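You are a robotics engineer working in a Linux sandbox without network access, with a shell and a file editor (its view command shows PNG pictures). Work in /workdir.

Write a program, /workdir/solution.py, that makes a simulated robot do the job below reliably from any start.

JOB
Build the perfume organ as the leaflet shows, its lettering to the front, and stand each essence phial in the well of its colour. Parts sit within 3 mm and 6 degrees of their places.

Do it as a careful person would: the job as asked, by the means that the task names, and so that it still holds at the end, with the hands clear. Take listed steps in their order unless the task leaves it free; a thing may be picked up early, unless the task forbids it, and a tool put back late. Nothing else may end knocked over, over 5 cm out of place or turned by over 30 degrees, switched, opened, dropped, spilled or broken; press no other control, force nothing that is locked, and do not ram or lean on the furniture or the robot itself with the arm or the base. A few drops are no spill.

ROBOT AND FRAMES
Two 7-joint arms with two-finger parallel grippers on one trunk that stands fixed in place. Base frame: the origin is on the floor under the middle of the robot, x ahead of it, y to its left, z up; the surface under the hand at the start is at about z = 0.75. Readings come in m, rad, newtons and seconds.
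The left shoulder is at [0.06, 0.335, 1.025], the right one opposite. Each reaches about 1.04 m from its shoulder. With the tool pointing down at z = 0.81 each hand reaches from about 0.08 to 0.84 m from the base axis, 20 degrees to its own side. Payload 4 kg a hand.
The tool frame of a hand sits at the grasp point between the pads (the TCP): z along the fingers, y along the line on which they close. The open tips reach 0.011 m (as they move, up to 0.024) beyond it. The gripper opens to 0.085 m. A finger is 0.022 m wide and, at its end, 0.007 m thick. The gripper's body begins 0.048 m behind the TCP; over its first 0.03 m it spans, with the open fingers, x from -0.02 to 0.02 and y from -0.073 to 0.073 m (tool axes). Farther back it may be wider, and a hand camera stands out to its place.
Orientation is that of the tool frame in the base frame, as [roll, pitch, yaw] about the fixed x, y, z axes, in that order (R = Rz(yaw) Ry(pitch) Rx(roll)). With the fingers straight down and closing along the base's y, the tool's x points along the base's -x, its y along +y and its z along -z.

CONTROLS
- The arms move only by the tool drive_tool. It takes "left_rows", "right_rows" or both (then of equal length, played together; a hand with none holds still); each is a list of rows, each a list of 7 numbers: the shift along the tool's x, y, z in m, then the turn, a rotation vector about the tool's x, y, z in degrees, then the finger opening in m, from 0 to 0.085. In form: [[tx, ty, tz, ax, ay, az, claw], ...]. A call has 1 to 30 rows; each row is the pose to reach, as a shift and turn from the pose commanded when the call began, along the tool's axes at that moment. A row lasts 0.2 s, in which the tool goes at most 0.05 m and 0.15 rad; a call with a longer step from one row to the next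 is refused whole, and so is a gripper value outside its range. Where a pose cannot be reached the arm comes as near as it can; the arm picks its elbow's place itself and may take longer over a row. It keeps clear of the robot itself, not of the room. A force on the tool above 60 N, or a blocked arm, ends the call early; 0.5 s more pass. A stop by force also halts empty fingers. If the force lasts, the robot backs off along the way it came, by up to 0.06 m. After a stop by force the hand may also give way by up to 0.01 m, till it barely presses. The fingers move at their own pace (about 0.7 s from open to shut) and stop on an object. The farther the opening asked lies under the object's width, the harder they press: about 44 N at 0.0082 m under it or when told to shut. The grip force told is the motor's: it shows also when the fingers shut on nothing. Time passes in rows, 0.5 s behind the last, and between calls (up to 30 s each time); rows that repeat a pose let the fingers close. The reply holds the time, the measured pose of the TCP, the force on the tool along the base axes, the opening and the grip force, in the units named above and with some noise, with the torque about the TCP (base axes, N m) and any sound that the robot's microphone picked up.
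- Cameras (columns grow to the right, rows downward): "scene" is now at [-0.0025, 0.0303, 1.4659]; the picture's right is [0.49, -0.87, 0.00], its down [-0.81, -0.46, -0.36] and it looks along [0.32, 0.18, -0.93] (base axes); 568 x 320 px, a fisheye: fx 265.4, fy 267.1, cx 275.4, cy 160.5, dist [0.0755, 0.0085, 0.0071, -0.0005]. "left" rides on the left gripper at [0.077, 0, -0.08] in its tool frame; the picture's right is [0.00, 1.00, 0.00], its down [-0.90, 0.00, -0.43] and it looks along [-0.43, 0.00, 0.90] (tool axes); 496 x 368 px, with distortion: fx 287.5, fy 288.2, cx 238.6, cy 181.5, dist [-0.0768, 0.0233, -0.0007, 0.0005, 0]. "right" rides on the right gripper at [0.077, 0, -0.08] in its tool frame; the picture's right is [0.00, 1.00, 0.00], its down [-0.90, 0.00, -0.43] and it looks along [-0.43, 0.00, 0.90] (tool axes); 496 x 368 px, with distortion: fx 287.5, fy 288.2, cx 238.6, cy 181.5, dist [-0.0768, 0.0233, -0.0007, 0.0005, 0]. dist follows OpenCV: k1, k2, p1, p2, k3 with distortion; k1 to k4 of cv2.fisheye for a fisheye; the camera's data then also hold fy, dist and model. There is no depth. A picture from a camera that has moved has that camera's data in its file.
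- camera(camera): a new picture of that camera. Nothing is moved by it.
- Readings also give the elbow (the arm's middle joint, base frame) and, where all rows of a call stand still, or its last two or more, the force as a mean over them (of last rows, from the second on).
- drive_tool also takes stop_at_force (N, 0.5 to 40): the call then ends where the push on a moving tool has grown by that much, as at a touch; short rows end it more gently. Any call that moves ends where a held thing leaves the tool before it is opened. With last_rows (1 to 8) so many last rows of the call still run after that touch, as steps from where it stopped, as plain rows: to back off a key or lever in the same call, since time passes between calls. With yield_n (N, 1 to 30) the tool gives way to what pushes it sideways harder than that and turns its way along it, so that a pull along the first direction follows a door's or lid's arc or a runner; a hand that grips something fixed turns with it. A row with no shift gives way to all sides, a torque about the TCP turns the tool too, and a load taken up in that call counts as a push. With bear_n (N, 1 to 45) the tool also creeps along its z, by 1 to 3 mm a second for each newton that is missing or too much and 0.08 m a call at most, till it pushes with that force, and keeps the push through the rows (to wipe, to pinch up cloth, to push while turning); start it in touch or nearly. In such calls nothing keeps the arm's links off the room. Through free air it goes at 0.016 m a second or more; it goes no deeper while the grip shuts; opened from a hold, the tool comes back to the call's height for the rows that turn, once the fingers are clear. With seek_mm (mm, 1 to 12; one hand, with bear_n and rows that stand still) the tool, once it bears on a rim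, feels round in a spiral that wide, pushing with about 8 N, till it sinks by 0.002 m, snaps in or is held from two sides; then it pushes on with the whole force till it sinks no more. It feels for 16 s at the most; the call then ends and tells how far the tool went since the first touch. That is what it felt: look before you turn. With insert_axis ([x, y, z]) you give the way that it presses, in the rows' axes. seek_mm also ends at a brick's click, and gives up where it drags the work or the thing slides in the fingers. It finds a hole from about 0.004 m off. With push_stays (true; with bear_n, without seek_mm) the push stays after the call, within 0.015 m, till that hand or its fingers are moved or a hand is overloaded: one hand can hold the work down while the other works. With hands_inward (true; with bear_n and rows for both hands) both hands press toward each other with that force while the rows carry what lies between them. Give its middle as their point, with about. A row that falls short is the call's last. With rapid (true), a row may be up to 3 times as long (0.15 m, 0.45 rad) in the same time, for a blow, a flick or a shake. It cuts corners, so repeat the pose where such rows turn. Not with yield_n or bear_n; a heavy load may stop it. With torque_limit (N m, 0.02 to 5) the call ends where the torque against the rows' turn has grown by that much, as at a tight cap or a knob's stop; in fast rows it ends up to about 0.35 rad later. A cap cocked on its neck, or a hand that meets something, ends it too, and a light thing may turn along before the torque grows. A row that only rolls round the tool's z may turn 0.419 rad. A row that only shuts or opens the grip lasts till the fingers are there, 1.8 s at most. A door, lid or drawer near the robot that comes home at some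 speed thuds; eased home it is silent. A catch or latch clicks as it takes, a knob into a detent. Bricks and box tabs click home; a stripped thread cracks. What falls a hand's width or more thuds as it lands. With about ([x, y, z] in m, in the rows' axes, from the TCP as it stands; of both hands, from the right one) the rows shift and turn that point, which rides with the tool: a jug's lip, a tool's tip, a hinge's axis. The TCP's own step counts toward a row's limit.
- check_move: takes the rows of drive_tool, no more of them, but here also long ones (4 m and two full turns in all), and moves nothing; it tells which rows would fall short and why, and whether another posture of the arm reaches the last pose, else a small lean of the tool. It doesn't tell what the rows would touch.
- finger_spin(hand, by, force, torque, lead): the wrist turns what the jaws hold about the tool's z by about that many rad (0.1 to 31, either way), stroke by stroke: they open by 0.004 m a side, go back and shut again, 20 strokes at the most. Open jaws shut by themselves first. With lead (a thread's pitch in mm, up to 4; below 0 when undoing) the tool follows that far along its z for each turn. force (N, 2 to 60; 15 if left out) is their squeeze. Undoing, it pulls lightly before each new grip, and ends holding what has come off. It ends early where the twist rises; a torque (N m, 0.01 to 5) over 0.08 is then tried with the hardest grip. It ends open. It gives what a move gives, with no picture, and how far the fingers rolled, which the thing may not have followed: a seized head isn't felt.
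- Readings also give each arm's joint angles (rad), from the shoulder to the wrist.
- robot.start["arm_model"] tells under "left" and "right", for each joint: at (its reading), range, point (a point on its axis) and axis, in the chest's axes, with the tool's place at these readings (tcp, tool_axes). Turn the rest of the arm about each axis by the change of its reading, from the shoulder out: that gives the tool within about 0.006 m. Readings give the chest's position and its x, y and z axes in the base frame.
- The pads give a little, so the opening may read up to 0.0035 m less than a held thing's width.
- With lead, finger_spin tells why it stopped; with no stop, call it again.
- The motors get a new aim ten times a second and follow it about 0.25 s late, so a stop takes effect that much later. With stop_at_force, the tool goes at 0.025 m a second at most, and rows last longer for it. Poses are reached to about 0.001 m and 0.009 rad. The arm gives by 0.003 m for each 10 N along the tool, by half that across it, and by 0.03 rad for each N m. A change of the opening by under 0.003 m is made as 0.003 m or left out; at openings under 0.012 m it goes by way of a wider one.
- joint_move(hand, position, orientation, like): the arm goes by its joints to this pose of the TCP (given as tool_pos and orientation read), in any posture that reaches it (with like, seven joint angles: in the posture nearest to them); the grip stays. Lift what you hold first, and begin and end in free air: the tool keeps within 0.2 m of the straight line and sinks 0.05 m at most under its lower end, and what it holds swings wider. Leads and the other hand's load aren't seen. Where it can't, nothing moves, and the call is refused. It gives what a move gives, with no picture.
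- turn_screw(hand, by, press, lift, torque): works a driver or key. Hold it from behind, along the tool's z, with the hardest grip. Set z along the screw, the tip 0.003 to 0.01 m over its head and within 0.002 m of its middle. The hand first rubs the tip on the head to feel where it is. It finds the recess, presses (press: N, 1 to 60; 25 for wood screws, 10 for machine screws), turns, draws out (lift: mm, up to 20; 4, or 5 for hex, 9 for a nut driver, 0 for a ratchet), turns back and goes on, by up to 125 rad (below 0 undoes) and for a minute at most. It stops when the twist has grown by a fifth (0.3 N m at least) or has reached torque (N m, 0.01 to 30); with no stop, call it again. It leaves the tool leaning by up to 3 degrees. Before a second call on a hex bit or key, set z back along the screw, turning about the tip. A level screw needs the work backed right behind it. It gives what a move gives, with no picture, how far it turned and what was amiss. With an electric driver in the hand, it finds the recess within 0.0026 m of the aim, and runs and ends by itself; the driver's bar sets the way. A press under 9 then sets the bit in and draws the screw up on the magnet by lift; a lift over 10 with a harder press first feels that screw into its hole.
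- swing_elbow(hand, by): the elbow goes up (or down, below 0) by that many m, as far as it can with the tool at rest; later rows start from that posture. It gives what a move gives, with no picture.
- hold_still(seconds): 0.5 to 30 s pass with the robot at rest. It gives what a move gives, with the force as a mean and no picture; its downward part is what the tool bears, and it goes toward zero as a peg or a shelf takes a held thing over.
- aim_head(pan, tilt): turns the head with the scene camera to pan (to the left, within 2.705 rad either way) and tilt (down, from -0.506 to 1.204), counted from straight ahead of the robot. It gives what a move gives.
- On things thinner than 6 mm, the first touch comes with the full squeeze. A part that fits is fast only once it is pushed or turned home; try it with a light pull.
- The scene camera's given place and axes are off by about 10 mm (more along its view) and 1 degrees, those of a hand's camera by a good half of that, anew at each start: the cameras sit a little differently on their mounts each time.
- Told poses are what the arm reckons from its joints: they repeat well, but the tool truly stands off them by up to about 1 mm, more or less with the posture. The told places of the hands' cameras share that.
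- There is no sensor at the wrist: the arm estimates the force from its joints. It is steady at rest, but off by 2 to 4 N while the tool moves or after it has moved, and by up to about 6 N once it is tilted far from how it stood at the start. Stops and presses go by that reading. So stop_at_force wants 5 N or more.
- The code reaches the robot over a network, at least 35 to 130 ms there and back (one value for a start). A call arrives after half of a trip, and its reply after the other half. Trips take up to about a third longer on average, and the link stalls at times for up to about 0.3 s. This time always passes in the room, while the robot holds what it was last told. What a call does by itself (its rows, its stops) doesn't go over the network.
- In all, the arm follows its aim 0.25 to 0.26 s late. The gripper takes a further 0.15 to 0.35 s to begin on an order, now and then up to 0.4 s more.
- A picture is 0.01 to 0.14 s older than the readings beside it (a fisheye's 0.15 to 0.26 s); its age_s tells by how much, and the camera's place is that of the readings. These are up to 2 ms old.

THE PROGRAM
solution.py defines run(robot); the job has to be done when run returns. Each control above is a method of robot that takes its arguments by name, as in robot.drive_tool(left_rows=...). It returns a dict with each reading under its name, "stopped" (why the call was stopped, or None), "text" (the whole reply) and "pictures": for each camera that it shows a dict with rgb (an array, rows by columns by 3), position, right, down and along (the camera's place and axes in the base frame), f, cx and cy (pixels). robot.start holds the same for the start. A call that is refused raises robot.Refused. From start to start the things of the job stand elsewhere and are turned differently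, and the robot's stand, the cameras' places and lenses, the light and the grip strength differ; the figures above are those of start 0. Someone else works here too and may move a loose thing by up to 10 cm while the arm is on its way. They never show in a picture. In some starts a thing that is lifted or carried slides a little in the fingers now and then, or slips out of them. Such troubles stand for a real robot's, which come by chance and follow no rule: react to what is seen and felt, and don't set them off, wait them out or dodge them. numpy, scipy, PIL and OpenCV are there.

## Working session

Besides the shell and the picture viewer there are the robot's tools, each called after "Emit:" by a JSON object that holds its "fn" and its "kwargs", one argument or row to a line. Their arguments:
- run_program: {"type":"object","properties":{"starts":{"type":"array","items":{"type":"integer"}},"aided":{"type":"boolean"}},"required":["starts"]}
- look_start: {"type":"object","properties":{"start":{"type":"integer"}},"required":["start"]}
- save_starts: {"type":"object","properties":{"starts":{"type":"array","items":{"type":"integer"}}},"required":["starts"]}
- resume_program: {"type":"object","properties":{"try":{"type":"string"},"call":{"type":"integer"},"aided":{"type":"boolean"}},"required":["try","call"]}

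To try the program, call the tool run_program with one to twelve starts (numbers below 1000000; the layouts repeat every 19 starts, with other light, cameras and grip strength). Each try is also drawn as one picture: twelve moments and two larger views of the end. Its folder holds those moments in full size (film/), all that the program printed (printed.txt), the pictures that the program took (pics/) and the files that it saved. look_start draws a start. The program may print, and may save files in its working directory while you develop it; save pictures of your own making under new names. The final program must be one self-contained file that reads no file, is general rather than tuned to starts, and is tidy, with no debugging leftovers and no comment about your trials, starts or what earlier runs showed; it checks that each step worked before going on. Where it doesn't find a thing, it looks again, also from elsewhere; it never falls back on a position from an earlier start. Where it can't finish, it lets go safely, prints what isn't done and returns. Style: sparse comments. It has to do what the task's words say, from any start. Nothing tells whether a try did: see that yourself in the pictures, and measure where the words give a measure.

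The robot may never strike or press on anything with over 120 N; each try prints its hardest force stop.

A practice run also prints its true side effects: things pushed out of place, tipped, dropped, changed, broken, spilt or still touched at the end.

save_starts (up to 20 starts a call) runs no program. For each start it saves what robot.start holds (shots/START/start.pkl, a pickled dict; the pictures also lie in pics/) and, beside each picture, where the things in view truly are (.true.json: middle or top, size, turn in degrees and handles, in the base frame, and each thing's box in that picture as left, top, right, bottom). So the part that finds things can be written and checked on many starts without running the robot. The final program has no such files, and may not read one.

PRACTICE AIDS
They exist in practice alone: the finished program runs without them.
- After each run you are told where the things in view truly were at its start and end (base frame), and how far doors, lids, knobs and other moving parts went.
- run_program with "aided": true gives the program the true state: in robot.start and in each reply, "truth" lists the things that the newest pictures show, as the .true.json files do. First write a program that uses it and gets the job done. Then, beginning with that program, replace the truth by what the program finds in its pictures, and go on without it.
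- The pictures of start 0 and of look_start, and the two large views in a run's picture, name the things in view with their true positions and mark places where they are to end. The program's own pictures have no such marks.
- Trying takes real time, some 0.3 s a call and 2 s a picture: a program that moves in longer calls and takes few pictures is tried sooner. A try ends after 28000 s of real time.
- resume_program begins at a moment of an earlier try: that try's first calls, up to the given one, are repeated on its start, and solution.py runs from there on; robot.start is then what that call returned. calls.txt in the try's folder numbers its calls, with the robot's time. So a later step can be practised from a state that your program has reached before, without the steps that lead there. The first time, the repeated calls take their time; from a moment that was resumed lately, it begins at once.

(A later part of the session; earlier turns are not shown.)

```bash
cd /workdir && cat src/a_geom.py src/b_shapes.py src/c_vision.py
```

```text
"""Builds the perfume organ of the leaflet and stands each phial in the well of its colour."""
import collections
import functools
import itertools

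import cv2
import numpy as np
from scipy.optimize import linear_sum_assignment
from scipy.spatial.transform import Rotation

MM = 0.001
X, Y, Z = np.eye(3)


# ---------------------------------------------------------------- poses

def pose(p=(0, 0, 0), R=np.eye(3)):
    T = np.eye(4)
    T[:3, :3], T[:3, 3] = R, p
    return T


def turn(axis, degrees):
    return Rotation.from_rotvec(np.multiply(axis, np.radians(degrees))).as_matrix()


def rotvec(R):
    return Rotation.from_matrix(R[:3, :3]).as_rotvec()


def inverse(T):
    return pose(-T[:3, :3].T @ T[:3, 3], T[:3, :3].T)


def apply(T, points):
    return np.asarray(points) @ T[:3, :3].T + T[:3, 3]


def shifted(T, by):
    return pose(T[:3, 3] + by, T[:3, :3])


def nudged(T, delta):
    """T after a small shift and turn along its own axes."""
    return T @ pose(delta[:3], Rotation.from_rotvec(delta[3:]).as_matrix())


def offset(A, B):
    """The nudge that takes pose A to pose B."""
    D = inverse(A) @ B
    return np.r_[D[:3, 3], rotvec(D)]


def moved(T, delta):
    """T after a small shift and turn along the base axes."""
    return pose(T[:3, 3] + delta[:3], Rotation.from_rotvec(delta[3:]).as_matrix() @ T[:3, :3])


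def change(A, B):
    """The move that takes pose A to pose B."""
    return np.r_[B[:3, 3] - A[:3, 3], rotvec(B[:3, :3] @ A[:3, :3].T)]


def adjoint(T):
    """Turns a nudge of pose T into the same nudge told in the frame that T is given in."""
    R = T[:3, :3]
    return np.block([[R, np.cross(T[:3, 3], R.T).T], [0 * R, R]])


def yaw_of(T):
    return np.degrees(np.arctan2(T[1, 0], T[0, 0]))


def lean_of(T):
    return np.degrees(np.arccos(np.clip(T[2, 2], -1, 1)))


def level(T):
    return pose(T[:3, 3], turn(Z, yaw_of(T)))


def wrap(degrees):
    return (degrees + 180) % 360 - 180


def unit(v):
    return v / np.maximum(np.linalg.norm(v, axis=-1, keepdims=True), 1e-12)


def norm(v):
    return np.linalg.norm(v, axis=-1)


# ---------------------------------------------------------------- the kit's parts (given in mm)

FAR = 0.04


class Shape:
    """Solids (for occlusion and clearance), sharp edges and round walls (for fitting)."""

    def __init__(self, period, least):
        self.period = period    # after how many degrees round its upright it looks the same
        self.least = least      # the support from which a fit counts
        self.rests = [np.eye(4)]
        self.solids, self.drums, self.bands, self.marks = [], [], [], []
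        self.edges, self.core, self.tint = np.zeros((0, 9)), np.zeros((0, 3)), None

    def box(self, x0, x1, y0, y1, z0, z1):
        self.solids.append((np.array([x0, y0, z0]) * MM, np.array([x1, y1, z1]) * MM, False))

    def drum(self, r, z0, z1):
        self.solids.append((np.array([-r, -r, z0]) * MM, np.array([r, r, z1]) * MM, True))
        self.drums.append((r * MM, z0 * MM, z1 * MM))

    def band(self, r, z, above=0):
        """A line round a wall, made out from close by; above is 1 where it is brighter above, -1 where darker."""
        self.bands.append((r * MM, z * MM, above))

    def paint(self, points, tint):
        """Points at which every line of sight meets about this colour."""
        self.core, self.tint = np.array(points) * MM, tint

    def mark(self, points, facing=Z, within=180):
        """Points whose colour, seen from about this side, tells which part it is and which way round."""
        self.marks.append((np.array(points) * MM, facing, np.cos(np.radians(within))))

    def lies(self, R):
        self.rests.append(pose(-Z * (self.skin @ R[2]).min(), R))

    def add_edge(self, points, tangents, brighter):
        rows = np.hstack(np.broadcast_arrays(points * MM, unit(tangents), np.asarray(brighter, float)))
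        self.edges = np.vstack([self.edges, rows])

    def line(self, a, b, brighter=(0, 0, 0), step=4):
        a, b = np.array(a, float), np.array(b, float)
        length = norm(b - a)
        along = np.linspace(2, length - 2, max(4, int(length / step)))
        self.add_edge(a + np.outer(along / length, b - a), b - a, brighter)

    def outline(self, x0, x1, y0, y1, z, inside=0, step=4):
        """A level rectangle; inside is 1 where it is brighter than its surroundings, -1 where darker."""
        self.line((x0, y0, z), (x1, y0, z), inside * Y, step)
        self.line((x0, y1, z), (x1, y1, z), -inside * Y, step)
        self.line((x0, y0, z), (x0, y1, z), inside * X, step)
        self.line((x1, y0, z), (x1, y1, z), -inside * X, step)

    def circle(self, x, y, z, r, inside=0, count=32):
        out = ring(1, count)
        self.add_edge([x, y, z] + r * out, np.cross(Z, out), -inside * out)

    def skin(self):
        """Points over the surfaces of the solids."""
        parts = []
        for lo, hi, is_round in self.solids:
            axes = [np.linspace(a, b, min(int((b - a) / 0.005) + 2, 40)) for a, b in zip(lo, hi)]
            if is_round:
                parts += [ring(hi[0], 16, z) for z in axes[2]] + [ring(hi[0] / 2, 6, hi[2])]
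            else:
                for k in range(3):
                    face = [axis[[0, -1]] if i == k else axis for i, axis in enumerate(axes)]
                    parts.append(np.stack(np.meshgrid(*face), -1).reshape(-1, 3))
        return np.vstack(parts)

    def inner(self):
        """Points well inside the solids."""
        grids = [np.meshgrid(*[np.linspace(a, b, 2 * int((b - a) / 0.012) + 3)[1:-1] for a, b in zip(lo, hi)])
                 for lo, hi, _ in self.solids]
        return np.vstack([np.stack(grid, -1).reshape(-1, 3) for grid in grids])

    def ball(self):
        middle = (self.corners.min(0) + self.corners.max(0)) / 2
        return middle, norm(self.corners - middle).max()

    def corners(self):
        return np.array([c for lo, hi, _ in self.solids for c in itertools.product(*zip(lo, hi))])

    def distance(self, points):
        """How near the points come to the solids (below zero: inside), up to a finger's length."""
        lo, hi = self.corners.min(0) - FAR, self.corners.max(0) + FAR
        points = points[((points > lo) & (points < hi)).all(1)]
        least = FAR
        for lo, hi, is_round in self.solids if len(points) else ():
            out = np.maximum(lo - points, points - hi)
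            if is_round:
                out = np.c_[norm(points[:, :2]) - hi[0], out[:, 2]]
            least = min(least, (norm(np.maximum(out, 0)) + np.minimum(out.max(1), 0)).min())
        return least

    def contour(self, eye):
        """Edge samples, with the outlines of the round walls as seen from eye."""
        rows, out = [self.edges], ring(1, 36) @ turn(Z, np.degrees(np.arctan2(eye[1], eye[0])) + 5).T
        for r, z, above in self.bands if norm(eye) < 0.24 else ():
            front = out[(unit(eye - r * out - z * Z) * out).sum(1) > 0.25]
            rows.append(np.c_[r * front + z * Z, np.cross(Z, front), 0 * front + above * Z])
        for r, z0, z1 in self.drums:
            near = out @ eye > r
            rims = r * out + np.outer(np.where(near, z0, z1), Z)
            rows.append(np.c_[rims, np.cross(Z, out), 0 * out])
            if norm(eye[:2]) > 1.5 * r:
                spread = np.arccos(r / norm(eye[:2]))
                for a in np.arctan2(eye[1], eye[0]) + np.array([-spread, spread]):
                    rows.append([[r * np.cos(a), r * np.sin(a), z, 0, 0, 1, 0, 0, 0]
                                 for z in np.linspace(z0 + 1.5 * MM, z1 - 1.5 * MM, 6)])
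        return np.vstack(rows)


def ring(r, count, z=0.0):
    a = np.arange(count) * 2 * np.pi / count
    return np.c_[r * np.cos(a), r * np.sin(a), np.full(count, z)]


# Colours as (log red/green, log blue/green, log brightness); a tint also has its tolerances.
BASE_RGB = np.array([118, 88, 72])
DARK_WOOD = (0.27, -0.19, 4.2), (0.1, 0.12, 0.35)
PLATE, CREST_BACK = (-0.04, -0.15, 4.2), (0.22, -0.12, 4.35)
AMBER = (0.33, -0.72, 4.55), (0.13, 0.25, 0.4)
COLOURS = {'yellow': (0.17, -1.1, 4.98), 'green': (-0.53, -0.6, 4.69), 'white': (0.03, -0.02, 5.45),
           'orange': (0.65, -0.62, 4.92), 'red': (0.97, -0.07, 4.61), 'purple': (0.42, 0.67, 4.72),
           'pink': (0.5, 0.2, 5.24), 'blue': (-0.26, 0.61, 4.74), 'brown': (0.33, -0.23, 4.48),
           'black': (0.03, 0.01, 4.36), 'teal': (-0.86, 0.01, 4.73), 'grey': (0.0, 0.03, 5.04),
           'green tier': (-0.25, -0.19, 4.81), 'pink tier': (0.2, 0.03, 5.35), 'cream tier': (0.04, -0.1, 5.45)}
ROWS = {'green tier': ('brown', 'black', 'teal', 'grey'), 'pink tier': ('red', 'purple', 'pink', 'blue'),
        'cream tier': ('yellow', 'green', 'white', 'orange')}       # from the lowest step up, left to right

SPAN = 112                      # half the distance between the cheeks
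BOARD, CHANNEL_TOP, CHANNEL_Y, RING_Y, RING_TOP = 14, 23, 21, -86, 22
STEPS = [(-81, -33, 20), (-33, 15, 52), (15, 63, 84), (63, 81, 160)]     # front, back, height
PIN = 12
WELLS, WELL_FLOOR, TIER_TOP = (-75, -25, 25, 75), 4.3, 16.6
CREST_BAR, CREST_TOP = 9, 46
PHIAL_TOP, POT_TOP, STRIPS_TOP = 58, 30, 65


def base_shape():
    s = Shape(360, 0.7)
    s.box(-135, 135, -110, 110, 0, BOARD)
    for x in (-SPAN, SPAN):
        for side in (-1, 1):
            s.box(x + side * 7.5 - 2, x + side * 7.5 + 2, CHANNEL_Y - 85.5, CHANNEL_Y + 85.5, BOARD, CHANNEL_TOP)
        s.outline(x - 9.5, x + 9.5, CHANNEL_Y - 85.5, CHANNEL_Y + 85.5, CHANNEL_TOP, 1, 6)
        s.outline(x - 5.5, x + 5.5, CHANNEL_Y - 81.5, CHANNEL_Y + 81.5, CHANNEL_TOP, -1, 6)
    s.box(-15.5, 15.5, RING_Y - 15.5, RING_Y + 15.5, BOARD, RING_TOP)
    s.circle(0, RING_Y, RING_TOP, 15.5, 1)
    s.circle(0, RING_Y, RING_TOP, 12.5, -1)
    return s


def cheek_shape():
    s = Shape(360, 0.52)
    below = 9
    for front, back, top in STEPS:
        s.box(-5, 5, front, back, 0, top)
        s.box(-2.5, 2.5, (front + back) / 2 - 2.5, (front + back) / 2 + 2.5, top, top + PIN)
        for x in (-5, 5):
            s.line((x, front, top), (x, back, top), step=3)
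            s.line((x, front, below), (x, front, top))
        s.line((-5, front, top), (5, front, top))
        s.line((-5, front, below), (5, front, below))
        below = top
    s.line((-5, 81, below), (5, 81, below))
    for x in (-5, 5):
        s.line((x, 81, 9), (x, 81, below), step=8)
    s.paint([(0, y, z) for z in (15, 45, 75, 114, 150) for front, back, top in STEPS if z < top
             for y in range(front + 6, back, 10)], DARK_WOOD)
    s.mark(s.core / MM)
    for side in (-90, 90):
        s.lies(turn(Y, side))
    return s


def tier_shape():
    s = Shape(180, 0.65)
    s.box(-122, 122, -22, 22, 0, TIER_TOP)
    s.outline(-122, 122, -22, 22, TIER_TOP, 0, 6)
    s.mark([(x, y, TIER_TOP - 1) for x in (-98, -50, 0, 50, 98) for y in (-12, 0, 12)])
    for x in WELLS:
        s.circle(x, 0, TIER_TOP, 13)
        s.mark(ring(3, 8, 9) + x * X, Z, 32)
    for x in (-SPAN, SPAN):
        s.circle(x, 0, TIER_TOP, 3.3, -1, 12)
    return s


def crest_shape():
    s = Shape(180, 0.55)
    s.box(-122, 122, -9, 9, 0, CREST_BAR)
    s.box(-90, 90, -6, 6, CREST_BAR, CREST_TOP)
    s.outline(-122, 122, -9, 9, CREST_BAR)
    s.outline(-90, 90, -6, 6, CREST_TOP - 0.2)
    for x in (-SPAN, SPAN):
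        s.circle(x, 0, CREST_BAR, 3.3, -1, 16)
    for side in (-1, 1):
        s.line((-122, 9 * side, 0), (122, 9 * side, 0), step=8)
        for end in (-1, 1):
            s.line((122 * end, 9 * side, 0), (122 * end, 9 * side, CREST_BAR))
            s.line((90 * end, 6 * side, CREST_BAR), (90 * end, 6 * side, CREST_TOP))
        s.mark([(x, 6 * side, z) for x in range(-72, 73, 12) for z in (21, 26, 31)], side * Y, 76)
    s.paint([(x, 0, 9) for x in (-104, -96, 96, 104)] + [(x, 0, 45) for x in range(-80, 81, 16)], DARK_WOOD)
    s.lies(turn(X, 94.6))
    return s


def phial_shape():
    s = Shape(0, 0.52)
    s.drum(10, 42, PHIAL_TOP - 1)
    s.drum(12.5, 0.8, 36)
    for z, above in ((7.4, 0), (20.2, 1), (30.1, -1), (33.9, 0)):
        s.band(12.5, z, above)
    s.mark(ring(2.5, 8, PHIAL_TOP - 4))
    s.lies(turn(X, 90))
    return s


def pot_shape():
    s = Shape(0, 0.6)
    s.drum(12, 0, POT_TOP)
    s.box(-7, 7, -7, 7, POT_TOP, STRIPS_TOP)
    s.paint(np.vstack([ring(8, 8, 9), ring(8, 8, 18)]), AMBER)
    s.mark(s.core / MM)
    s.lies(turn(X, 90))
    return s


def leaflet_shape():
    s = Shape(360, 0.55)
    s.box(-225, 225, 0, 305, -6, 0)
    s.outline(-210, 210, 0, 300, 0, 0, 12)
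    for y in (95, 184, 270):
        s.line((-200, y, 0), (200, y, 0), step=12)
    s.outline(109, 193, 13, 81, 0, -1, 3)
    s.paint([(x, y, 0) for x in range(115, 190, 8) for y in (18, 24, 77)], DARK_WOOD)
    s.mark(s.core / MM)
    s.rests = [pose(R=turn(X, 60))]
    return s


def tip_reach(width):
    """How far the finger tips stand beyond the TCP at this opening."""
    return 0.024 - 0.057 + np.sqrt(0.057 ** 2 - (width / 2 - 0.0055) ** 2)


def hand_shape(width):
    return opened_hand(int(np.clip(round(width / MM), 0, 85)))


@functools.lru_cache(maxsize=None)
def opened_hand(width):
    s = Shape(360, 0)
    a, tip = width / 2, tip_reach(width * MM) / MM
    knuckle = 64 + 0.26 * a
    for side in (-1, 1):
        for x, y0, y1, z0, z1 in [(11, a, a + 7, tip - 8, tip), (11, a, a + 13, tip - 40, tip - 7),
                                  (15, a, a + 34, tip - 55, tip - 40),
                                  (19, 0.5 * a, (a + 40 + knuckle) / 2, tip - 70, tip - 55),
                                  (19, 0.3 * a, knuckle, -96, tip - 70)]:
            s.box(-x, x, *sorted((side * y0, side * y1)), z0, z1)
        s.line((9, side * a, tip), (-9, side * a, tip), -side * Y, 1)
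        s.line((-11, side * a, tip - 3), (-11, side * a, tip - 24), -side * Y, 1)
    s.box(-20, 20, -42, 42, -100, -48)
    s.box(-40, 40, -40, 40, -260, -98)
    s.box(-50, 50, -50, 50, -350, -260)
    s.box(-56, -30, -18, 18, -122, -80)
    s.box(38, 100, -18, 18, -125, -78)
    s.box(38, 82, -48, 48, -168, -135)
    return s


class Thing:
    def __init__(self, shape, T=None, name=''):
        self.shape, self.T, self.name = shape, T, name

    @property
    def middle(self):
        return apply(self.T, self.shape.ball[0])

    def distance(self, points):
        return self.shape.distance(apply(inverse(self.T), points))

    def clashes(self, others):
        inner = apply(self.T, self.shape.inner)
        return any(other.distance(inner) < 0 for other in others)


# ---------------------------------------------------------------- pictures and model fitting

MOUNT = pose([0.077, 0, -0.08], turn(Y, -25.48) @ turn(Z, 90))      # a hand camera in its tool's frame


def camera_pose(picture):
    u, _, vt = np.linalg.svd(np.column_stack([picture['right'], picture['down'], picture['along']]))
    return pose(picture['position'], u @ vt)


def hue(rgb):
    r, g, b = np.moveaxis(np.log(np.asarray(rgb) + 8), -1, 0)
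    return np.stack([r - g, b - g, (r + g + b) / 3], -1)


def likeness(rgb, tint):
    return np.exp(-0.5 * (((hue(rgb) - tint[0]) / tint[1]) ** 2).sum(-1))


class Eye:
    """What is known about one hand camera: its true mount and its colour gains."""

    def __init__(self):
        self.fix = np.eye(4)
        self.gain = np.ones(3)


class View:
    def __init__(self, picture, eye, width):
        self.eye, self.told = eye, camera_pose(picture)
        self.tool = self.told @ inverse(MOUNT)
        self.rgb = cv2.GaussianBlur(picture['rgb'].astype(np.float32), (0, 0), 0.6)
        self.focal = np.array([picture['f'], picture['fy']])
        self.centre = np.array([picture['cx'], picture['cy']])
        self.dist = picture['dist']
        self.hand = Thing(hand_shape(width), self.tool)
        self.tints = {}

    @property
    def T(self):
        return self.told @ self.eye.fix

    def project(self, points):
        q = apply(inverse(self.T), points)
        depth = np.maximum(q[..., 2], 1e-6)
        x, y = np.clip(q[..., 0] / depth, -2, 2), np.clip(q[..., 1] / depth, -2, 2)
        k1, k2, p1, p2, k3 = self.dist
        r = x * x + y * y
        bent = np.stack([x * k + 2 * p1 * x * y + p2 * (r + 2 * x * x),
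                         y * k + p1 * (r + 2 * y * y) + 2 * p2 * x * y], -1)
        return bent * self.focal + self.centre

    def inside(self, uv, margin=3):
        height, width = self.rgb.shape[:2]
        return ((uv >= margin) & (uv <= [width - 1 - margin, height - 1 - margin])).all(-1)

    def sample(self, uv, image=None):
        uv = np.float32(uv)
        grid = uv.reshape(len(uv), -1, 2)
        out = cv2.remap(self.rgb if image is None else image, grid, None, cv2.INTER_LINEAR,
                        borderMode=cv2.BORDER_REPLICATE)
        return out.reshape(*uv.shape[:-1], -1)

    def free(self):
        """1 where the picture is not taken up by the hand."""
        height, width = self.rgb.shape[:2]
        rays = (np.mgrid[2:width:4, 2:height:4].T.reshape(-1, 2) - self.centre) / self.focal
        rays *= 1 - self.dist[0] * (rays ** 2).sum(1, keepdims=True)
        covered = hidden(self.hand, apply(self.T, 0.3 * np.c_[rays, np.ones(len(rays))]), self.T[:3, 3], 3 * MM)
        return cv2.resize(np.float32(~covered).reshape(height // 4, -1), (width, height))

    def likeness(self, tint):
        if tint not in self.tints:
            self.tints[tint] = np.float32(likeness(self.rgb * self.eye.gain, tint))
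        return self.tints[tint]

    def colour(self, points, others=()):
        """The median colour at those of the points that it sees, or None."""
        points = points[self.sees(points, others)]
        return np.median(self.sample(self.project(points)), 0) * self.eye.gain if len(points) > 2 else None

    def sees(self, points, others=(), own=None):
        ok = self.inside(self.project(points))
        if not ok.any():
            return ok
        eye, inside = self.T[:3, 3], points[ok]
        middle = inside.mean(0)
        way, girth = unit(eye - middle), norm(inside - middle).max()
        covered = hidden(own, inside, eye, -0.3 * MM) if own else np.zeros(len(inside), bool)
        for thing in others if own and own.shape is self.hand.shape else [self.hand, *others]:
            if norm(np.cross(thing.middle - eye, way)) < girth + thing.shape.ball[1]:
                covered |= hidden(thing, inside, eye, 1.5 * MM)
        ok[ok] = ~covered
        return ok


def hidden(thing, points, eye, grow):
    """Which lines of sight from the points to the eye pass through the thing."""
    back = inverse(thing.T)
    start = apply(back, points)
    way = apply(back, eye) - start
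    way[abs(way) < 1e-9] = 1e-9
    hit = np.zeros(len(start), bool)
    for lo, hi, is_round in thing.shape.solids:
        a, b = (lo - grow - start) / way, (hi + grow - start) / way
        enter = np.maximum(np.minimum(a, b).max(1), 0)
        leave = np.minimum(np.maximum(a, b).min(1), 0.85)
        through = enter < leave
        if is_round:
            t = np.clip(-(start * way)[:, :2].sum(1) / (way ** 2)[:, :2].sum(1), enter, leave)
            through &= norm((start + t[:, None] * way)[:, :2]) < hi[0] + grow
        hit |= through
    return hit


class Matches:
    """The picture's edge nearest to each visible edge sample of a thing, within reach pixels."""

    def __init__(self, view, thing, others, reach):
        self.view = view
        rows = thing.shape.contour(apply(inverse(thing.T), view.T[:3, 3]))
        world = apply(thing.T, rows[:, :3])
        R = thing.T[:3, :3]
        uv = view.project(world)
        tangent = view.project(world + MM * rows[:, 3:6] @ R.T) - uv
        keep = view.sees(world, others, thing) & (norm(tangent) > 0.25 * view.focal[0] * MM / norm(world - view.T[:3, 3]))
        rows, world, uv, tangent = rows[keep], world[keep], uv[keep], unit(tangent[keep])
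        self.index = np.flatnonzero(keep)
        self.points, self.normal = rows[:, :3], tangent[:, ::-1] * [1, -1]
        self.found, self.weight = uv, np.zeros(len(uv))
        if not len(uv):
            return
        steps = np.arange(-reach - 1, reach + 1.01, 0.5)
        across = uv[:, None] + steps[:, None] * self.normal[:, None]
        profile = sum(view.sample(across + k * tangent[:, None]) for k in (-1, 0, 1)) / 3
        slope = profile[:, 2:] - profile[:, :-2]
        strength = norm(slope) / np.sqrt(profile.mean((1, 2))[:, None] / 120 + 0.15)
        sign = np.sign(((view.project(world + MM * rows[:, 6:] @ R.T) - uv) * self.normal).sum(1))
        sign[norm(rows[:, 6:]) == 0] = 0
        left, mid, right = strength[:, :-2], strength[:, 1:-1], strength[:, 2:]
        peak = (mid >= left) & (mid > right) & (sign[:, None] * slope[:, 1:-1, 1] >= 0)
        best = np.argmax(peak * np.sqrt(mid) * np.exp(-0.5 * (steps[2:-2] / reach) ** 2), 1)
        at = np.arange(len(uv)), best
        shift = 0.25 * (right[at] - left[at]) / np.maximum(2 * mid[at] - left[at] - right[at], 1e-6)
        self.found = uv + (steps[2:-2][best] + shift * peak[at])[:, None] * self.normal
        self.weight = peak[at] * np.clip((mid[at] - 3) / 9, 0, 1)

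    def linearise(self, T):
        """Pixel errors at pose T, the samples' places, and how the errors grow as those move."""
        world = apply(T, self.points)
        uv = self.view.project(world)
        slope = np.stack([((self.view.project(world + 1e-5 * e) - uv) * self.normal).sum(1) for e in (X, Y, Z)], 1)
        return ((uv - self.found) * self.normal).sum(1), world, slope / 1e-5


# support: the share of the visible edge samples that the pictures confirm; weakest: that for its worst axis
Fit = collections.namedtuple('Fit', 'T support weakest count information')
WIDE = (8, 5, 3, 2, 2)


def jacobian(T, world, slope):
    local = slope @ T[:3, :3]
    return np.hstack([local, np.cross(apply(inverse(T), world), local)])


def fit(shape, start, views, others, spread, frame=None, reaches=(5, 3, 2, 2)):
    """Moves a shape onto its edges; spread says how freely, along and about the axes of frame or the base's."""
    thing = Thing(shape, start)
    A = adjoint(inverse(pose(start[:3, 3]) if frame is None else frame) @ start)
    stiffness = A.T @ np.diag(1 / np.square(spread)) @ A
    views = [view for view in views if view.inside(view.project(apply(start, shape.inner))).any()]
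    for reach in reaches:
        matches = [m for m in (Matches(view, thing, others, reach) for view in views) if len(m.points)]
        for scale in (0.5 * reach, 0.3 * reach, 0.2 * reach):
            H, g = stiffness.copy(), stiffness @ offset(start, thing.T)
            for m in matches:
                error, world, slope = m.linearise(thing.T)
                J, w = jacobian(thing.T, world, slope), m.weight / (1 + (error / scale) ** 2)
                H += J.T @ (J * w[:, None])
                g += J.T @ (w * error)
            thing.T = nudged(thing.T, -np.linalg.solve(H, g))
    good, count, firm, whole = 0, 0, np.zeros(2), np.full(2, 1e-9)
    for m in matches:
        error, _, slope = m.linearise(thing.T)
        confirmed, bearing = m.weight * (abs(error) < 0.9), (unit(slope) @ thing.T[:3, :2]) ** 4
        good, count = good + confirmed.sum(), count + len(error)
        firm, whole = firm + confirmed @ bearing, whole + bearing.sum(0)
    return Fit(thing.T, good / max(count, 1), (firm / whole).min(), count, H)


def merit(found):
    return (found.support - 0.4) * found.count


def polish(shape, found, views, others, spread):
    """Shakes a middling fit out of a false hold."""
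    kicks = np.eye(6)[[0, 0, 1, 1, 2, 5]] * np.c_[[0.0035, 0.007, 0.0035, 0.007, 0.004, 0.035]]
    for _ in range(3 if 0.36 < found.support < 0.68 else 0):
        best = max((fit(shape, moved(found.T, kick), views, others, spread) for kick in (*kicks, *-kicks)), key=merit)
        if best.support < found.support + 0.02:
            break
        found = best
    return found


def refit(shape, T, views, others, firm, loose, guesses, frame=None):
    """The fit close to T, unless one of the other guesses leads to a plainly better one."""
    kept = fit(shape, T, views, others, firm, frame, WIDE)
    if kept.support > 0.75 and kept.weakest > 0.45:
        return kept
    other = max((fit(shape, guess, views, others, loose, frame, WIDE) for guess in guesses), key=merit)
    dbg('   refit', *['| %.2f %.2f %d %s' % (f.support, f.weakest, f.count, offset(T, f.T) * 1000) for f in (kept, other)])  # DBG
    gain = max(other.support - kept.support, (other.weakest - kept.weakest) / 2.5)
    return other if other.support > max(0.65, kept.support) and gain > 0.2 else kept
```

```bash
cd /workdir && cat src/d_search.py src/e_scene.py
```

```text
# ---------------------------------------------------------------- searching the table

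CELL = 0.0025
LOOSE = (0.01, 0.01, 0.006, 0.05, 0.05, 0.05)
TABLE = (0.12, 0.92, -0.54, 0.70)       # the region searched: x from, x to, y from, y to


def around(T, reach):
    x, y = T[:2, 3]
    return x - reach, x + reach, y - reach, y + reach


def level_plane(views, z, xs, ys):
    """For each view: where the cells of the level plane z lie in it, and how freely it sees them."""
    grid = np.stack(np.broadcast_arrays(xs[:, None], ys, z), -1)
    coarse = cv2.resize(grid, (len(ys) // 2, len(xs) // 2), interpolation=cv2.INTER_AREA)
    for view in views:
        uv = cv2.resize(np.float32(view.project(coarse)), (len(ys), len(xs)))
        inside = view.inside(uv, 4)
        if inside.any():
            yield view, uv, inside * view.sample(uv, view.free)[..., 0]


def edge_map(views, z, xs, ys):
    """Edge strength and direction (as a doubled angle) on the level plane z, over all views."""
    total, seen = np.zeros((len(xs), len(ys), 2), np.float32), np.full((len(xs), len(ys)), 0.1, np.float32)
    for view, uv, free in level_plane(views, z, xs, ys):
        flat = cv2.GaussianBlur(view.sample(cv2.resize(uv, None, fx=2, fy=2)), (0, 0), 0.7)
        gx, gy = (cv2.Sobel(flat, -1, a, 1 - a, scale=1 / 8) for a in (0, 1))
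        xx, yy, xy, light = (cv2.transform(a, np.ones((1, 3))) for a in (gx * gx, gy * gy, gx * gy, flat))
        edges = cv2.merge([a / (xx + yy + 20 + 0.25 * light) for a in (xx - yy, 2 * xy)])
        total += cv2.resize(edges, (len(ys), len(xs)), interpolation=cv2.INTER_AREA) * free[..., None]
        seen += free
    return cv2.split(total / np.maximum(seen, min(len(views), 3))[..., None])


def tint_map(views, z, xs, ys, tint):
    total, seen = np.zeros((len(xs), len(ys)), np.float32), np.full((len(xs), len(ys)), 0.1, np.float32)
    for view, uv, free in level_plane(views, z, xs, ys):
        total += view.sample(uv, view.likeness(tint))[..., 0] * free
        seen += free
    return total / seen


def scan(shape, rest, views, region, yaws):
    """The likely poses, best first, of a shape that rests like pose rest, shifted and turned on the table."""
    above = rest[:3, 3] + [1e-3, 0, 10]
    rows = shape.contour(apply(inverse(rest), above))
    points, tangents = apply(rest, rows[:, :3]), rows[:, 3:6] @ rest[:3, :3].T
    keep = np.flatnonzero((abs(tangents[:, 2]) < 0.3) & ~hidden(Thing(shape, rest), points, above, -0.3 * MM))
    keep = keep[np.linspace(0, len(keep) - 1, min(len(keep), 90)).astype(int)]
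    points, tangents, core = points[keep], tangents[keep], apply(rest, shape.core)
    pad = int(norm(np.vstack([points, core])[:, :2]).max() / CELL) + 2
    nx, ny = (2 * int((b - a) / CELL / 2) for a, b in (region[:2], region[2:]))
    xs, ys = (start + CELL * np.arange(-pad, n + pad) for start, n in ((region[0], nx), (region[2], ny)))

    def layers(points, make, *more):
        levels = np.round(points[:, 2] / 0.005)
        maps = {k: make(views, points[levels == k, 2].mean(), xs, ys, *more) for k in set(levels)}
        return [maps[k] for k in levels]

    def gather(points, maps, weights):
        total = np.zeros((nx, ny), np.float32)
        for (i, j, _), part, weight in zip(np.round(points / CELL).astype(int) + pad, maps, weights):
            cv2.scaleAdd(part[i:i + nx, j:j + ny], weight / len(points), total, total)
        return total

    (along, askew), tints = zip(*layers(points, edge_map)), layers(core, tint_map, shape.tint)
    best, best_yaw = np.zeros((nx, ny), np.float32), np.zeros((nx, ny))
    for yaw in yaws:
        R = turn(Z, yaw).T
        doubled = 2 * (np.arctan2(tangents[:, 1], tangents[:, 0]) + np.radians(yaw + 90))
        score = gather(points @ R, along, np.cos(doubled)) + gather(points @ R, askew, np.sin(doubled))
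        if len(core):
            score *= np.clip(gather(core @ R, tints, np.ones(len(core))) / 0.45, 0.2, 1) ** 2
        best_yaw[score > best] = yaw
        best = np.maximum(best, score)
    peaks = np.argwhere((best == cv2.dilate(best, np.ones((5, 5)))) & (best > 0.03))
    return [pose([xs[i + pad], ys[j + pad], 0], turn(Z, best_yaw[i, j])) @ rest
            for i, j in sorted(peaks, key=lambda at: -best[tuple(at)])[:100]]


def colours(thing, views, others):
    """The hue at each of the thing's marks, or NaN where no picture shows it."""
    found = []
    for points, facing, least in thing.shape.marks:
        points, facing = apply(thing.T, points), thing.T[:3, :3] @ facing
        seen = [view.colour(points, others) for view in views if unit(view.T[:3, 3] - points.mean(0)) @ facing >= least]
        seen = [colour for colour in seen if colour is not None]
        found.append(np.median(hue(seen), 0) if seen else [np.nan] * 3)
    return np.reshape(found, (-1, 3))


def calibrate(eye, base, views):
    """Solves for the camera's true mount and the base's pose, from views of the base and the finger tips."""
    wobble = np.diag(np.square([0.2 * MM] * 3 + [0.0007] * 3))
    for _ in range(4):
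        H = np.diag(1 / np.square([0.008] * 3 + [0.02] * 3 + [0.1, 0.1, 0.1, 0.002, 0.002, 1]))
        g = H @ np.r_[offset(np.eye(4), eye.fix), offset(level(base.T), base.T)]
        for view, seen in views.items():
            found = fit(base.shape, view.T @ seen, [view], [], LOOSE, reaches=(3, 2))
            views[view] = inverse(view.T) @ found.T
            if found.support < 0.75 or found.count < 80:
                continue
            # How the base seems to move as the mount does, in the base's axes.
            A = adjoint(inverse(views[view]))
            W = np.linalg.inv(np.linalg.inv(found.information) + A @ wobble @ A.T)
            J = np.hstack([A, -np.eye(6)])
            H += J.T @ W @ J
            g += J.T @ W @ offset(base.T, found.T)
            tips = fit(view.hand.shape, view.tool, [view], [], [0.005] * 3 + [1e-5] * 3, reaches=(8, 4, 2))
            if tips.support > 0.8:
                J = np.hstack([adjoint(inverse(view.tool) @ view.T)[:3], np.zeros((3, 6))]) / (0.5 * MM)
                H += J.T @ J
                g += J.T @ offset(view.tool, tips.T)[:3] / (0.5 * MM)
        step = -np.linalg.solve(H, g)
        eye.fix, base.T = nudged(eye.fix, step[:6]), nudged(base.T, step[6:])

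# ---------------------------------------------------------------- what stands where

BASE, CHEEK, TIER, CREST = base_shape(), cheek_shape(), tier_shape(), crest_shape()
PHIAL, POT, LEAFLET = phial_shape(), pot_shape(), leaflet_shape()
SHAPES = (BASE, LEAFLET, CHEEK, TIER, CREST, PHIAL, POT)
STANDING = (0.004, 0.004, 0.001, 0.004, 0.004, 0.03)
FLAT = (0.004, 0.004, 0.003, 0.0005, 0.0005, 0.03)
HALF_TURN = pose(R=turn(Z, 180))
MAT = 0.009                     # how far the mat under the base stands above the table
LEDGES = 0.0185 + 0.016 * np.arange(7)      # about these heights the organ has faces that things can land on


class Part(Thing):
    """A thing of the job: the hues of its marks, its seat on another part, and what must be in place before it."""

    def __init__(self, name, shape, hues=(), on=None, seat=(0, 0, 0), needs=()):
        super().__init__(shape, None, name)
        self.last = None        # its pose before it went missing
        self.lead = None        # while it is missing: a point where something like it was glimpsed
        self.hues, self.on, self.seat, self.needs = np.reshape(hues, (-1, 3)), on, pose(np.array(seat) * MM), needs

    @property
    def home(self):
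        return self.on.T @ self.seat

    @property
    def ready(self):
        return self.on is not None and self.on.T is not None and all(part.placed for part in self.needs)

    @property
    def placed(self):
        if self.on is None or self.T is None or self.on.T is None:
            return False
        D = inverse(self.home) @ self.T
        return norm(D[:3, 3]) < 3 * MM and lean_of(D) < 4.5 and (abs(yaw_of(D)) < 4.5 or not self.shape.period)

    def mismatch(self, hues):
        """How far these hues are from the part's own; about 1 is usual."""
        costs = np.minimum((((hues - self.hues) / (0.13, 0.15, 0.3)) ** 2).mean(1), 12)
        return np.nanmean(costs) if np.isfinite(costs).any() else 3.0 * len(costs)


def askew(shape, T):
    """Poses near T, with one end or side raised."""
    size = np.ptp(shape.corners, axis=0)
    turns = [turn(axis, sign * min(np.degrees(0.01 / length), 8)) for axis, length in ((X, size[1]), (Y, size[0]))
             for sign in (-1, 1)]
    return [T, shifted(T, 0.01 * Z)] + [shifted(T @ pose(R=R), up * Z) for R in turns for up in (0, 0.005)]


class Scene:
    def __init__(self):
        self.level = 0.759
        self.base, self.leaflet = Part('base', BASE), Part('leaflet', LEAFLET, [DARK_WOOD[0]])
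        seats = [(0, CHANNEL_Y + (front + back) / 2, BOARD + top) for front, back, top in STEPS]
        cheeks = [Part(f'{side} cheek', CHEEK, [DARK_WOOD[0]], self.base, (x, CHANNEL_Y, BOARD))
                  for side, x in (('left', -SPAN), ('right', SPAN))]
        tiers = [Part(name, TIER, [COLOURS[name]] + [COLOURS[well] - 0.6 * Z for well in wells], self.base, seat, cheeks)
                 for (name, wells), seat in zip(ROWS.items(), seats)]
        crest = Part('crest', CREST, [PLATE, CREST_BACK], self.base, seats[3], cheeks)
        phials = [Part(f'{well} phial', PHIAL, [COLOURS[well]], tier, (x, 0, WELL_FLOOR), [tier])
                  for tier in tiers[::-1] for x, well in zip(WELLS, ROWS[tier.name])]
        pot = Part('strip pot', POT, [AMBER[0]], self.base, (0, RING_Y, BOARD))
        self.steps = [cheeks, *([tier] for tier in tiers), [crest], phials, [pot]]
        self.parts = [part for step in self.steps for part in step]
        self.things = [self.base, self.leaflet, *self.parts]

    def known(self, *but):
        return [thing for thing in self.things if thing.T is not None and thing not in but]

    def missing(self, shape=None):
        return [thing for thing in self.things if thing.T is None and shape in (None, thing.shape)]

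    def bears(self, part):
        return any(other.placed and part in other.needs for other in self.parts)

    def put(self, thing, T):
        """Gives a thing a new pose, or None if it is gone; what is seated on it goes along."""
        for part in self.parts:
            if part.on is thing and part.placed:
                self.put(part, None if T is None else T @ inverse(thing.T) @ part.T)
        thing.T, thing.last = T, thing.T

    def shown(self, thing, view):
        return view.sees(apply(thing.T, thing.shape.inner), self.known(thing)).mean() > 0.6

    def confirm(self, thing, views, hands=()):
        """The thing's pose by these pictures if they show it about where it was; else None."""
        others = self.known(thing) + list(hands)
        found = refit(thing.shape, thing.T, views, others, STANDING, LOOSE, askew(thing.shape, thing.T))
        hues = colours(Thing(thing.shape, found.T), views, others)
        alike = found.support > 0.62 or np.isnan(hues).all() or thing.mismatch(hues) < 6
        dbg('  confirm', thing.name, [v.n for v in views], '%.2f %.2f' % (found.support, found.weakest), found.count, 'hue %.1f' % thing.mismatch(hues), change(thing.T, found.T) * 1000)  # DBG
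        keep(views[-1], thing.name, [Thing(thing.shape, found.T)], others)  # DBG
        return found.T if alike and found.support > 0.8 * thing.shape.least and found.weakest > 0.22 else None

    def review(self, views, region=TABLE):
        """Brings all that these pictures show well up to date."""
        for thing in self.things:
            buried = thing.shape is CHEEK and self.bears(thing)
            if thing.T is not None and thing is not self.leaflet and not buried:
                if sum(self.shown(thing, view) for view in views) > 1:
                    self.put(thing, self.confirm(thing, views))
        self.search(views, region)

    def search(self, views, region=TABLE):
        """Looks for all missing things: first standing on the table or in a seat, then as they may have fallen."""
        table = self.level - MAT / 2
        for thing in self.things:
            thing.lead = None
        for shape in filter(self.missing, SHAPES):
            fits = self.in_seats(shape, views) + self.resting(shape, shape.rests[0], table, views, region)
            for part, found in self.identify(shape, fits, views).items():
                part.T = found.T
        for shape in filter(self.missing, SHAPES[2:]):
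            fits = [found for rest in shape.rests[1:] for found in self.resting(shape, rest, table, views, region)]
            plain = sum(found.support > 0.68 for found in self.identify(shape, fits, views).values())
            if plain < len(self.missing(shape)) and self.base.T is not None:
                fits += [found for rest in shape.rests for up in LEDGES
                         for found in self.resting(shape, rest, self.level + up, views, around(self.base.T, 0.15))]
            for part, found in self.identify(shape, fits, views).items():
                part.T = found.T

    def in_seats(self, shape, views):
        known = self.known()
        return [refit(shape, part.home, views, known, STANDING, LOOSE, askew(shape, part.home))
                for part in self.parts if part.shape is shape and part.ready and not part.placed]

    def resting(self, shape, rest, z, views, region):
        """Fits of the shape where it may rest like this at about height z."""
        known, fits, R = self.known(), [], rest[:3, :3]
        yaws = range(0, max(shape.period, 1), 2) if R[2, 2] > 0 else range(0, 360, 2 if shape.period else 6)
        poses = scan(shape, shifted(rest, z * Z), views, region, yaws)
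        free = (T for T in poses if not Thing(shape, shifted(T, MAT / 2 * Z)).clashes(known))
        for T in itertools.islice(free, len(self.missing(shape)) + (6 if z < self.level else 2)):
            found = max((fit(shape, shifted(T, Z * up), views, known, LOOSE) for up in (-MAT / 2, MAT / 2)),
                        key=lambda f: f.support)
            flat = turn(Z, yaw_of(found.T[:3, :3] @ R.T)) @ R
            flat = fit(shape, pose(Thing(shape, found.T).middle - flat @ shape.ball[0], flat), views, known, FLAT)
            fits.append(flat if flat.support > found.support - 0.05 else found)
        fits.sort(key=merit, reverse=True)
        if shape.period and sum(found.support > 0.68 for found in fits) < len(self.missing(shape)):
            fits[:4] = [polish(shape, found, views, known, LOOSE) for found in fits[:4]]
        return fits

    def identify(self, shape, fits, views):
        """Tells by the colours which fit is which missing part, and which way round."""
        wanted, known, chosen = self.missing(shape), self.known(), {}
        for found in sorted(fits, key=lambda found: (found.support > shape.least, merit(found)), reverse=True):
            thing = Thing(shape, found.T)
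            if found.support > 0.38 and found.count > 30 and not thing.clashes(known + list(chosen)):
                chosen[thing] = found
        costs, turned = np.zeros((len(wanted), len(chosen))), {}
        for j, (thing, found) in enumerate(chosen.items()):
            others = known + [other for other in chosen if other is not thing and chosen[other].support > shape.least]
            ways = [thing.T, thing.T @ HALF_TURN][:1 + (shape.period == 180)]
            hues = [colours(Thing(shape, T), views, others) for T in ways]
            for i, part in enumerate(wanted):
                cost = [part.mismatch(seen) for seen in hues]
                costs[i, j], turned[i, j] = min(cost), found._replace(T=ways[np.argmin(cost)])
                if min(cost) < 2.5 and part.lead is None:
                    part.lead = thing.middle
                if found.support < shape.least or len(cost) > 1 and np.ptp(cost) < 0.8:
                    costs[i, j] = np.inf
        pairs = zip(*linear_sum_assignment(np.minimum(costs, 2.5) + 0.1 * np.arange(len(chosen))))
        pairs = list(pairs); [dbg('  found', wanted[i].name, '%.2f hue %.1f lean %.0f' % (turned[i, j].support, costs[i, j], lean_of(turned[i, j].T)), turned[i, j].T[:3, 3] * 1000) for i, j in pairs if costs[i, j] < 2.5]  # DBG
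        return {wanted[i]: turned[i, j] for i, j in pairs if costs[i, j] < 2.5}


class Room:
    """The known things, and where the missing ones last stood, as obstacles."""

    def __init__(self, scene, *but, hands=()):
        ghosts = [Thing(thing.shape, thing.last) for thing in scene.missing() if thing.last is not None and thing not in but]
        self.things = scene.known(*but) + ghosts + list(hands)
        self.cloud = np.vstack([np.zeros((0, 3))] + [apply(thing.T, thing.shape.skin) for thing in self.things])
        unseen = ghosts + [Thing(thing.shape, shifted(thing.shape.rests[0], scene.level * Z)) for thing in scene.missing()]
        self.floor = max([scene.level + STRIPS_TOP * MM] + [apply(thing.T, thing.shape.corners)[:, 2].max() for thing in unseen])

    def gap(self, shape, T):
        return shape.distance(apply(inverse(T), self.cloud))

    def screened(self, points, T):
        """The share of the points that something hides from the camera of a hand at pose T."""
        eye = apply(T, MOUNT[:3, 3])
        near = [thing for thing in self.things if norm(thing.middle - eye) < thing.shape.ball[1] + 0.2]
        return np.any([np.zeros(len(points))] + [hidden(thing, points, eye, 2 * MM) for thing in near], 0).mean()

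    def leeway(self, shape, T):
        """The gap, also to whatever may have come to stand on the table unseen."""
        return min(apply(T, shape.corners)[:, 2].min() - self.floor, self.gap(shape, T))
```

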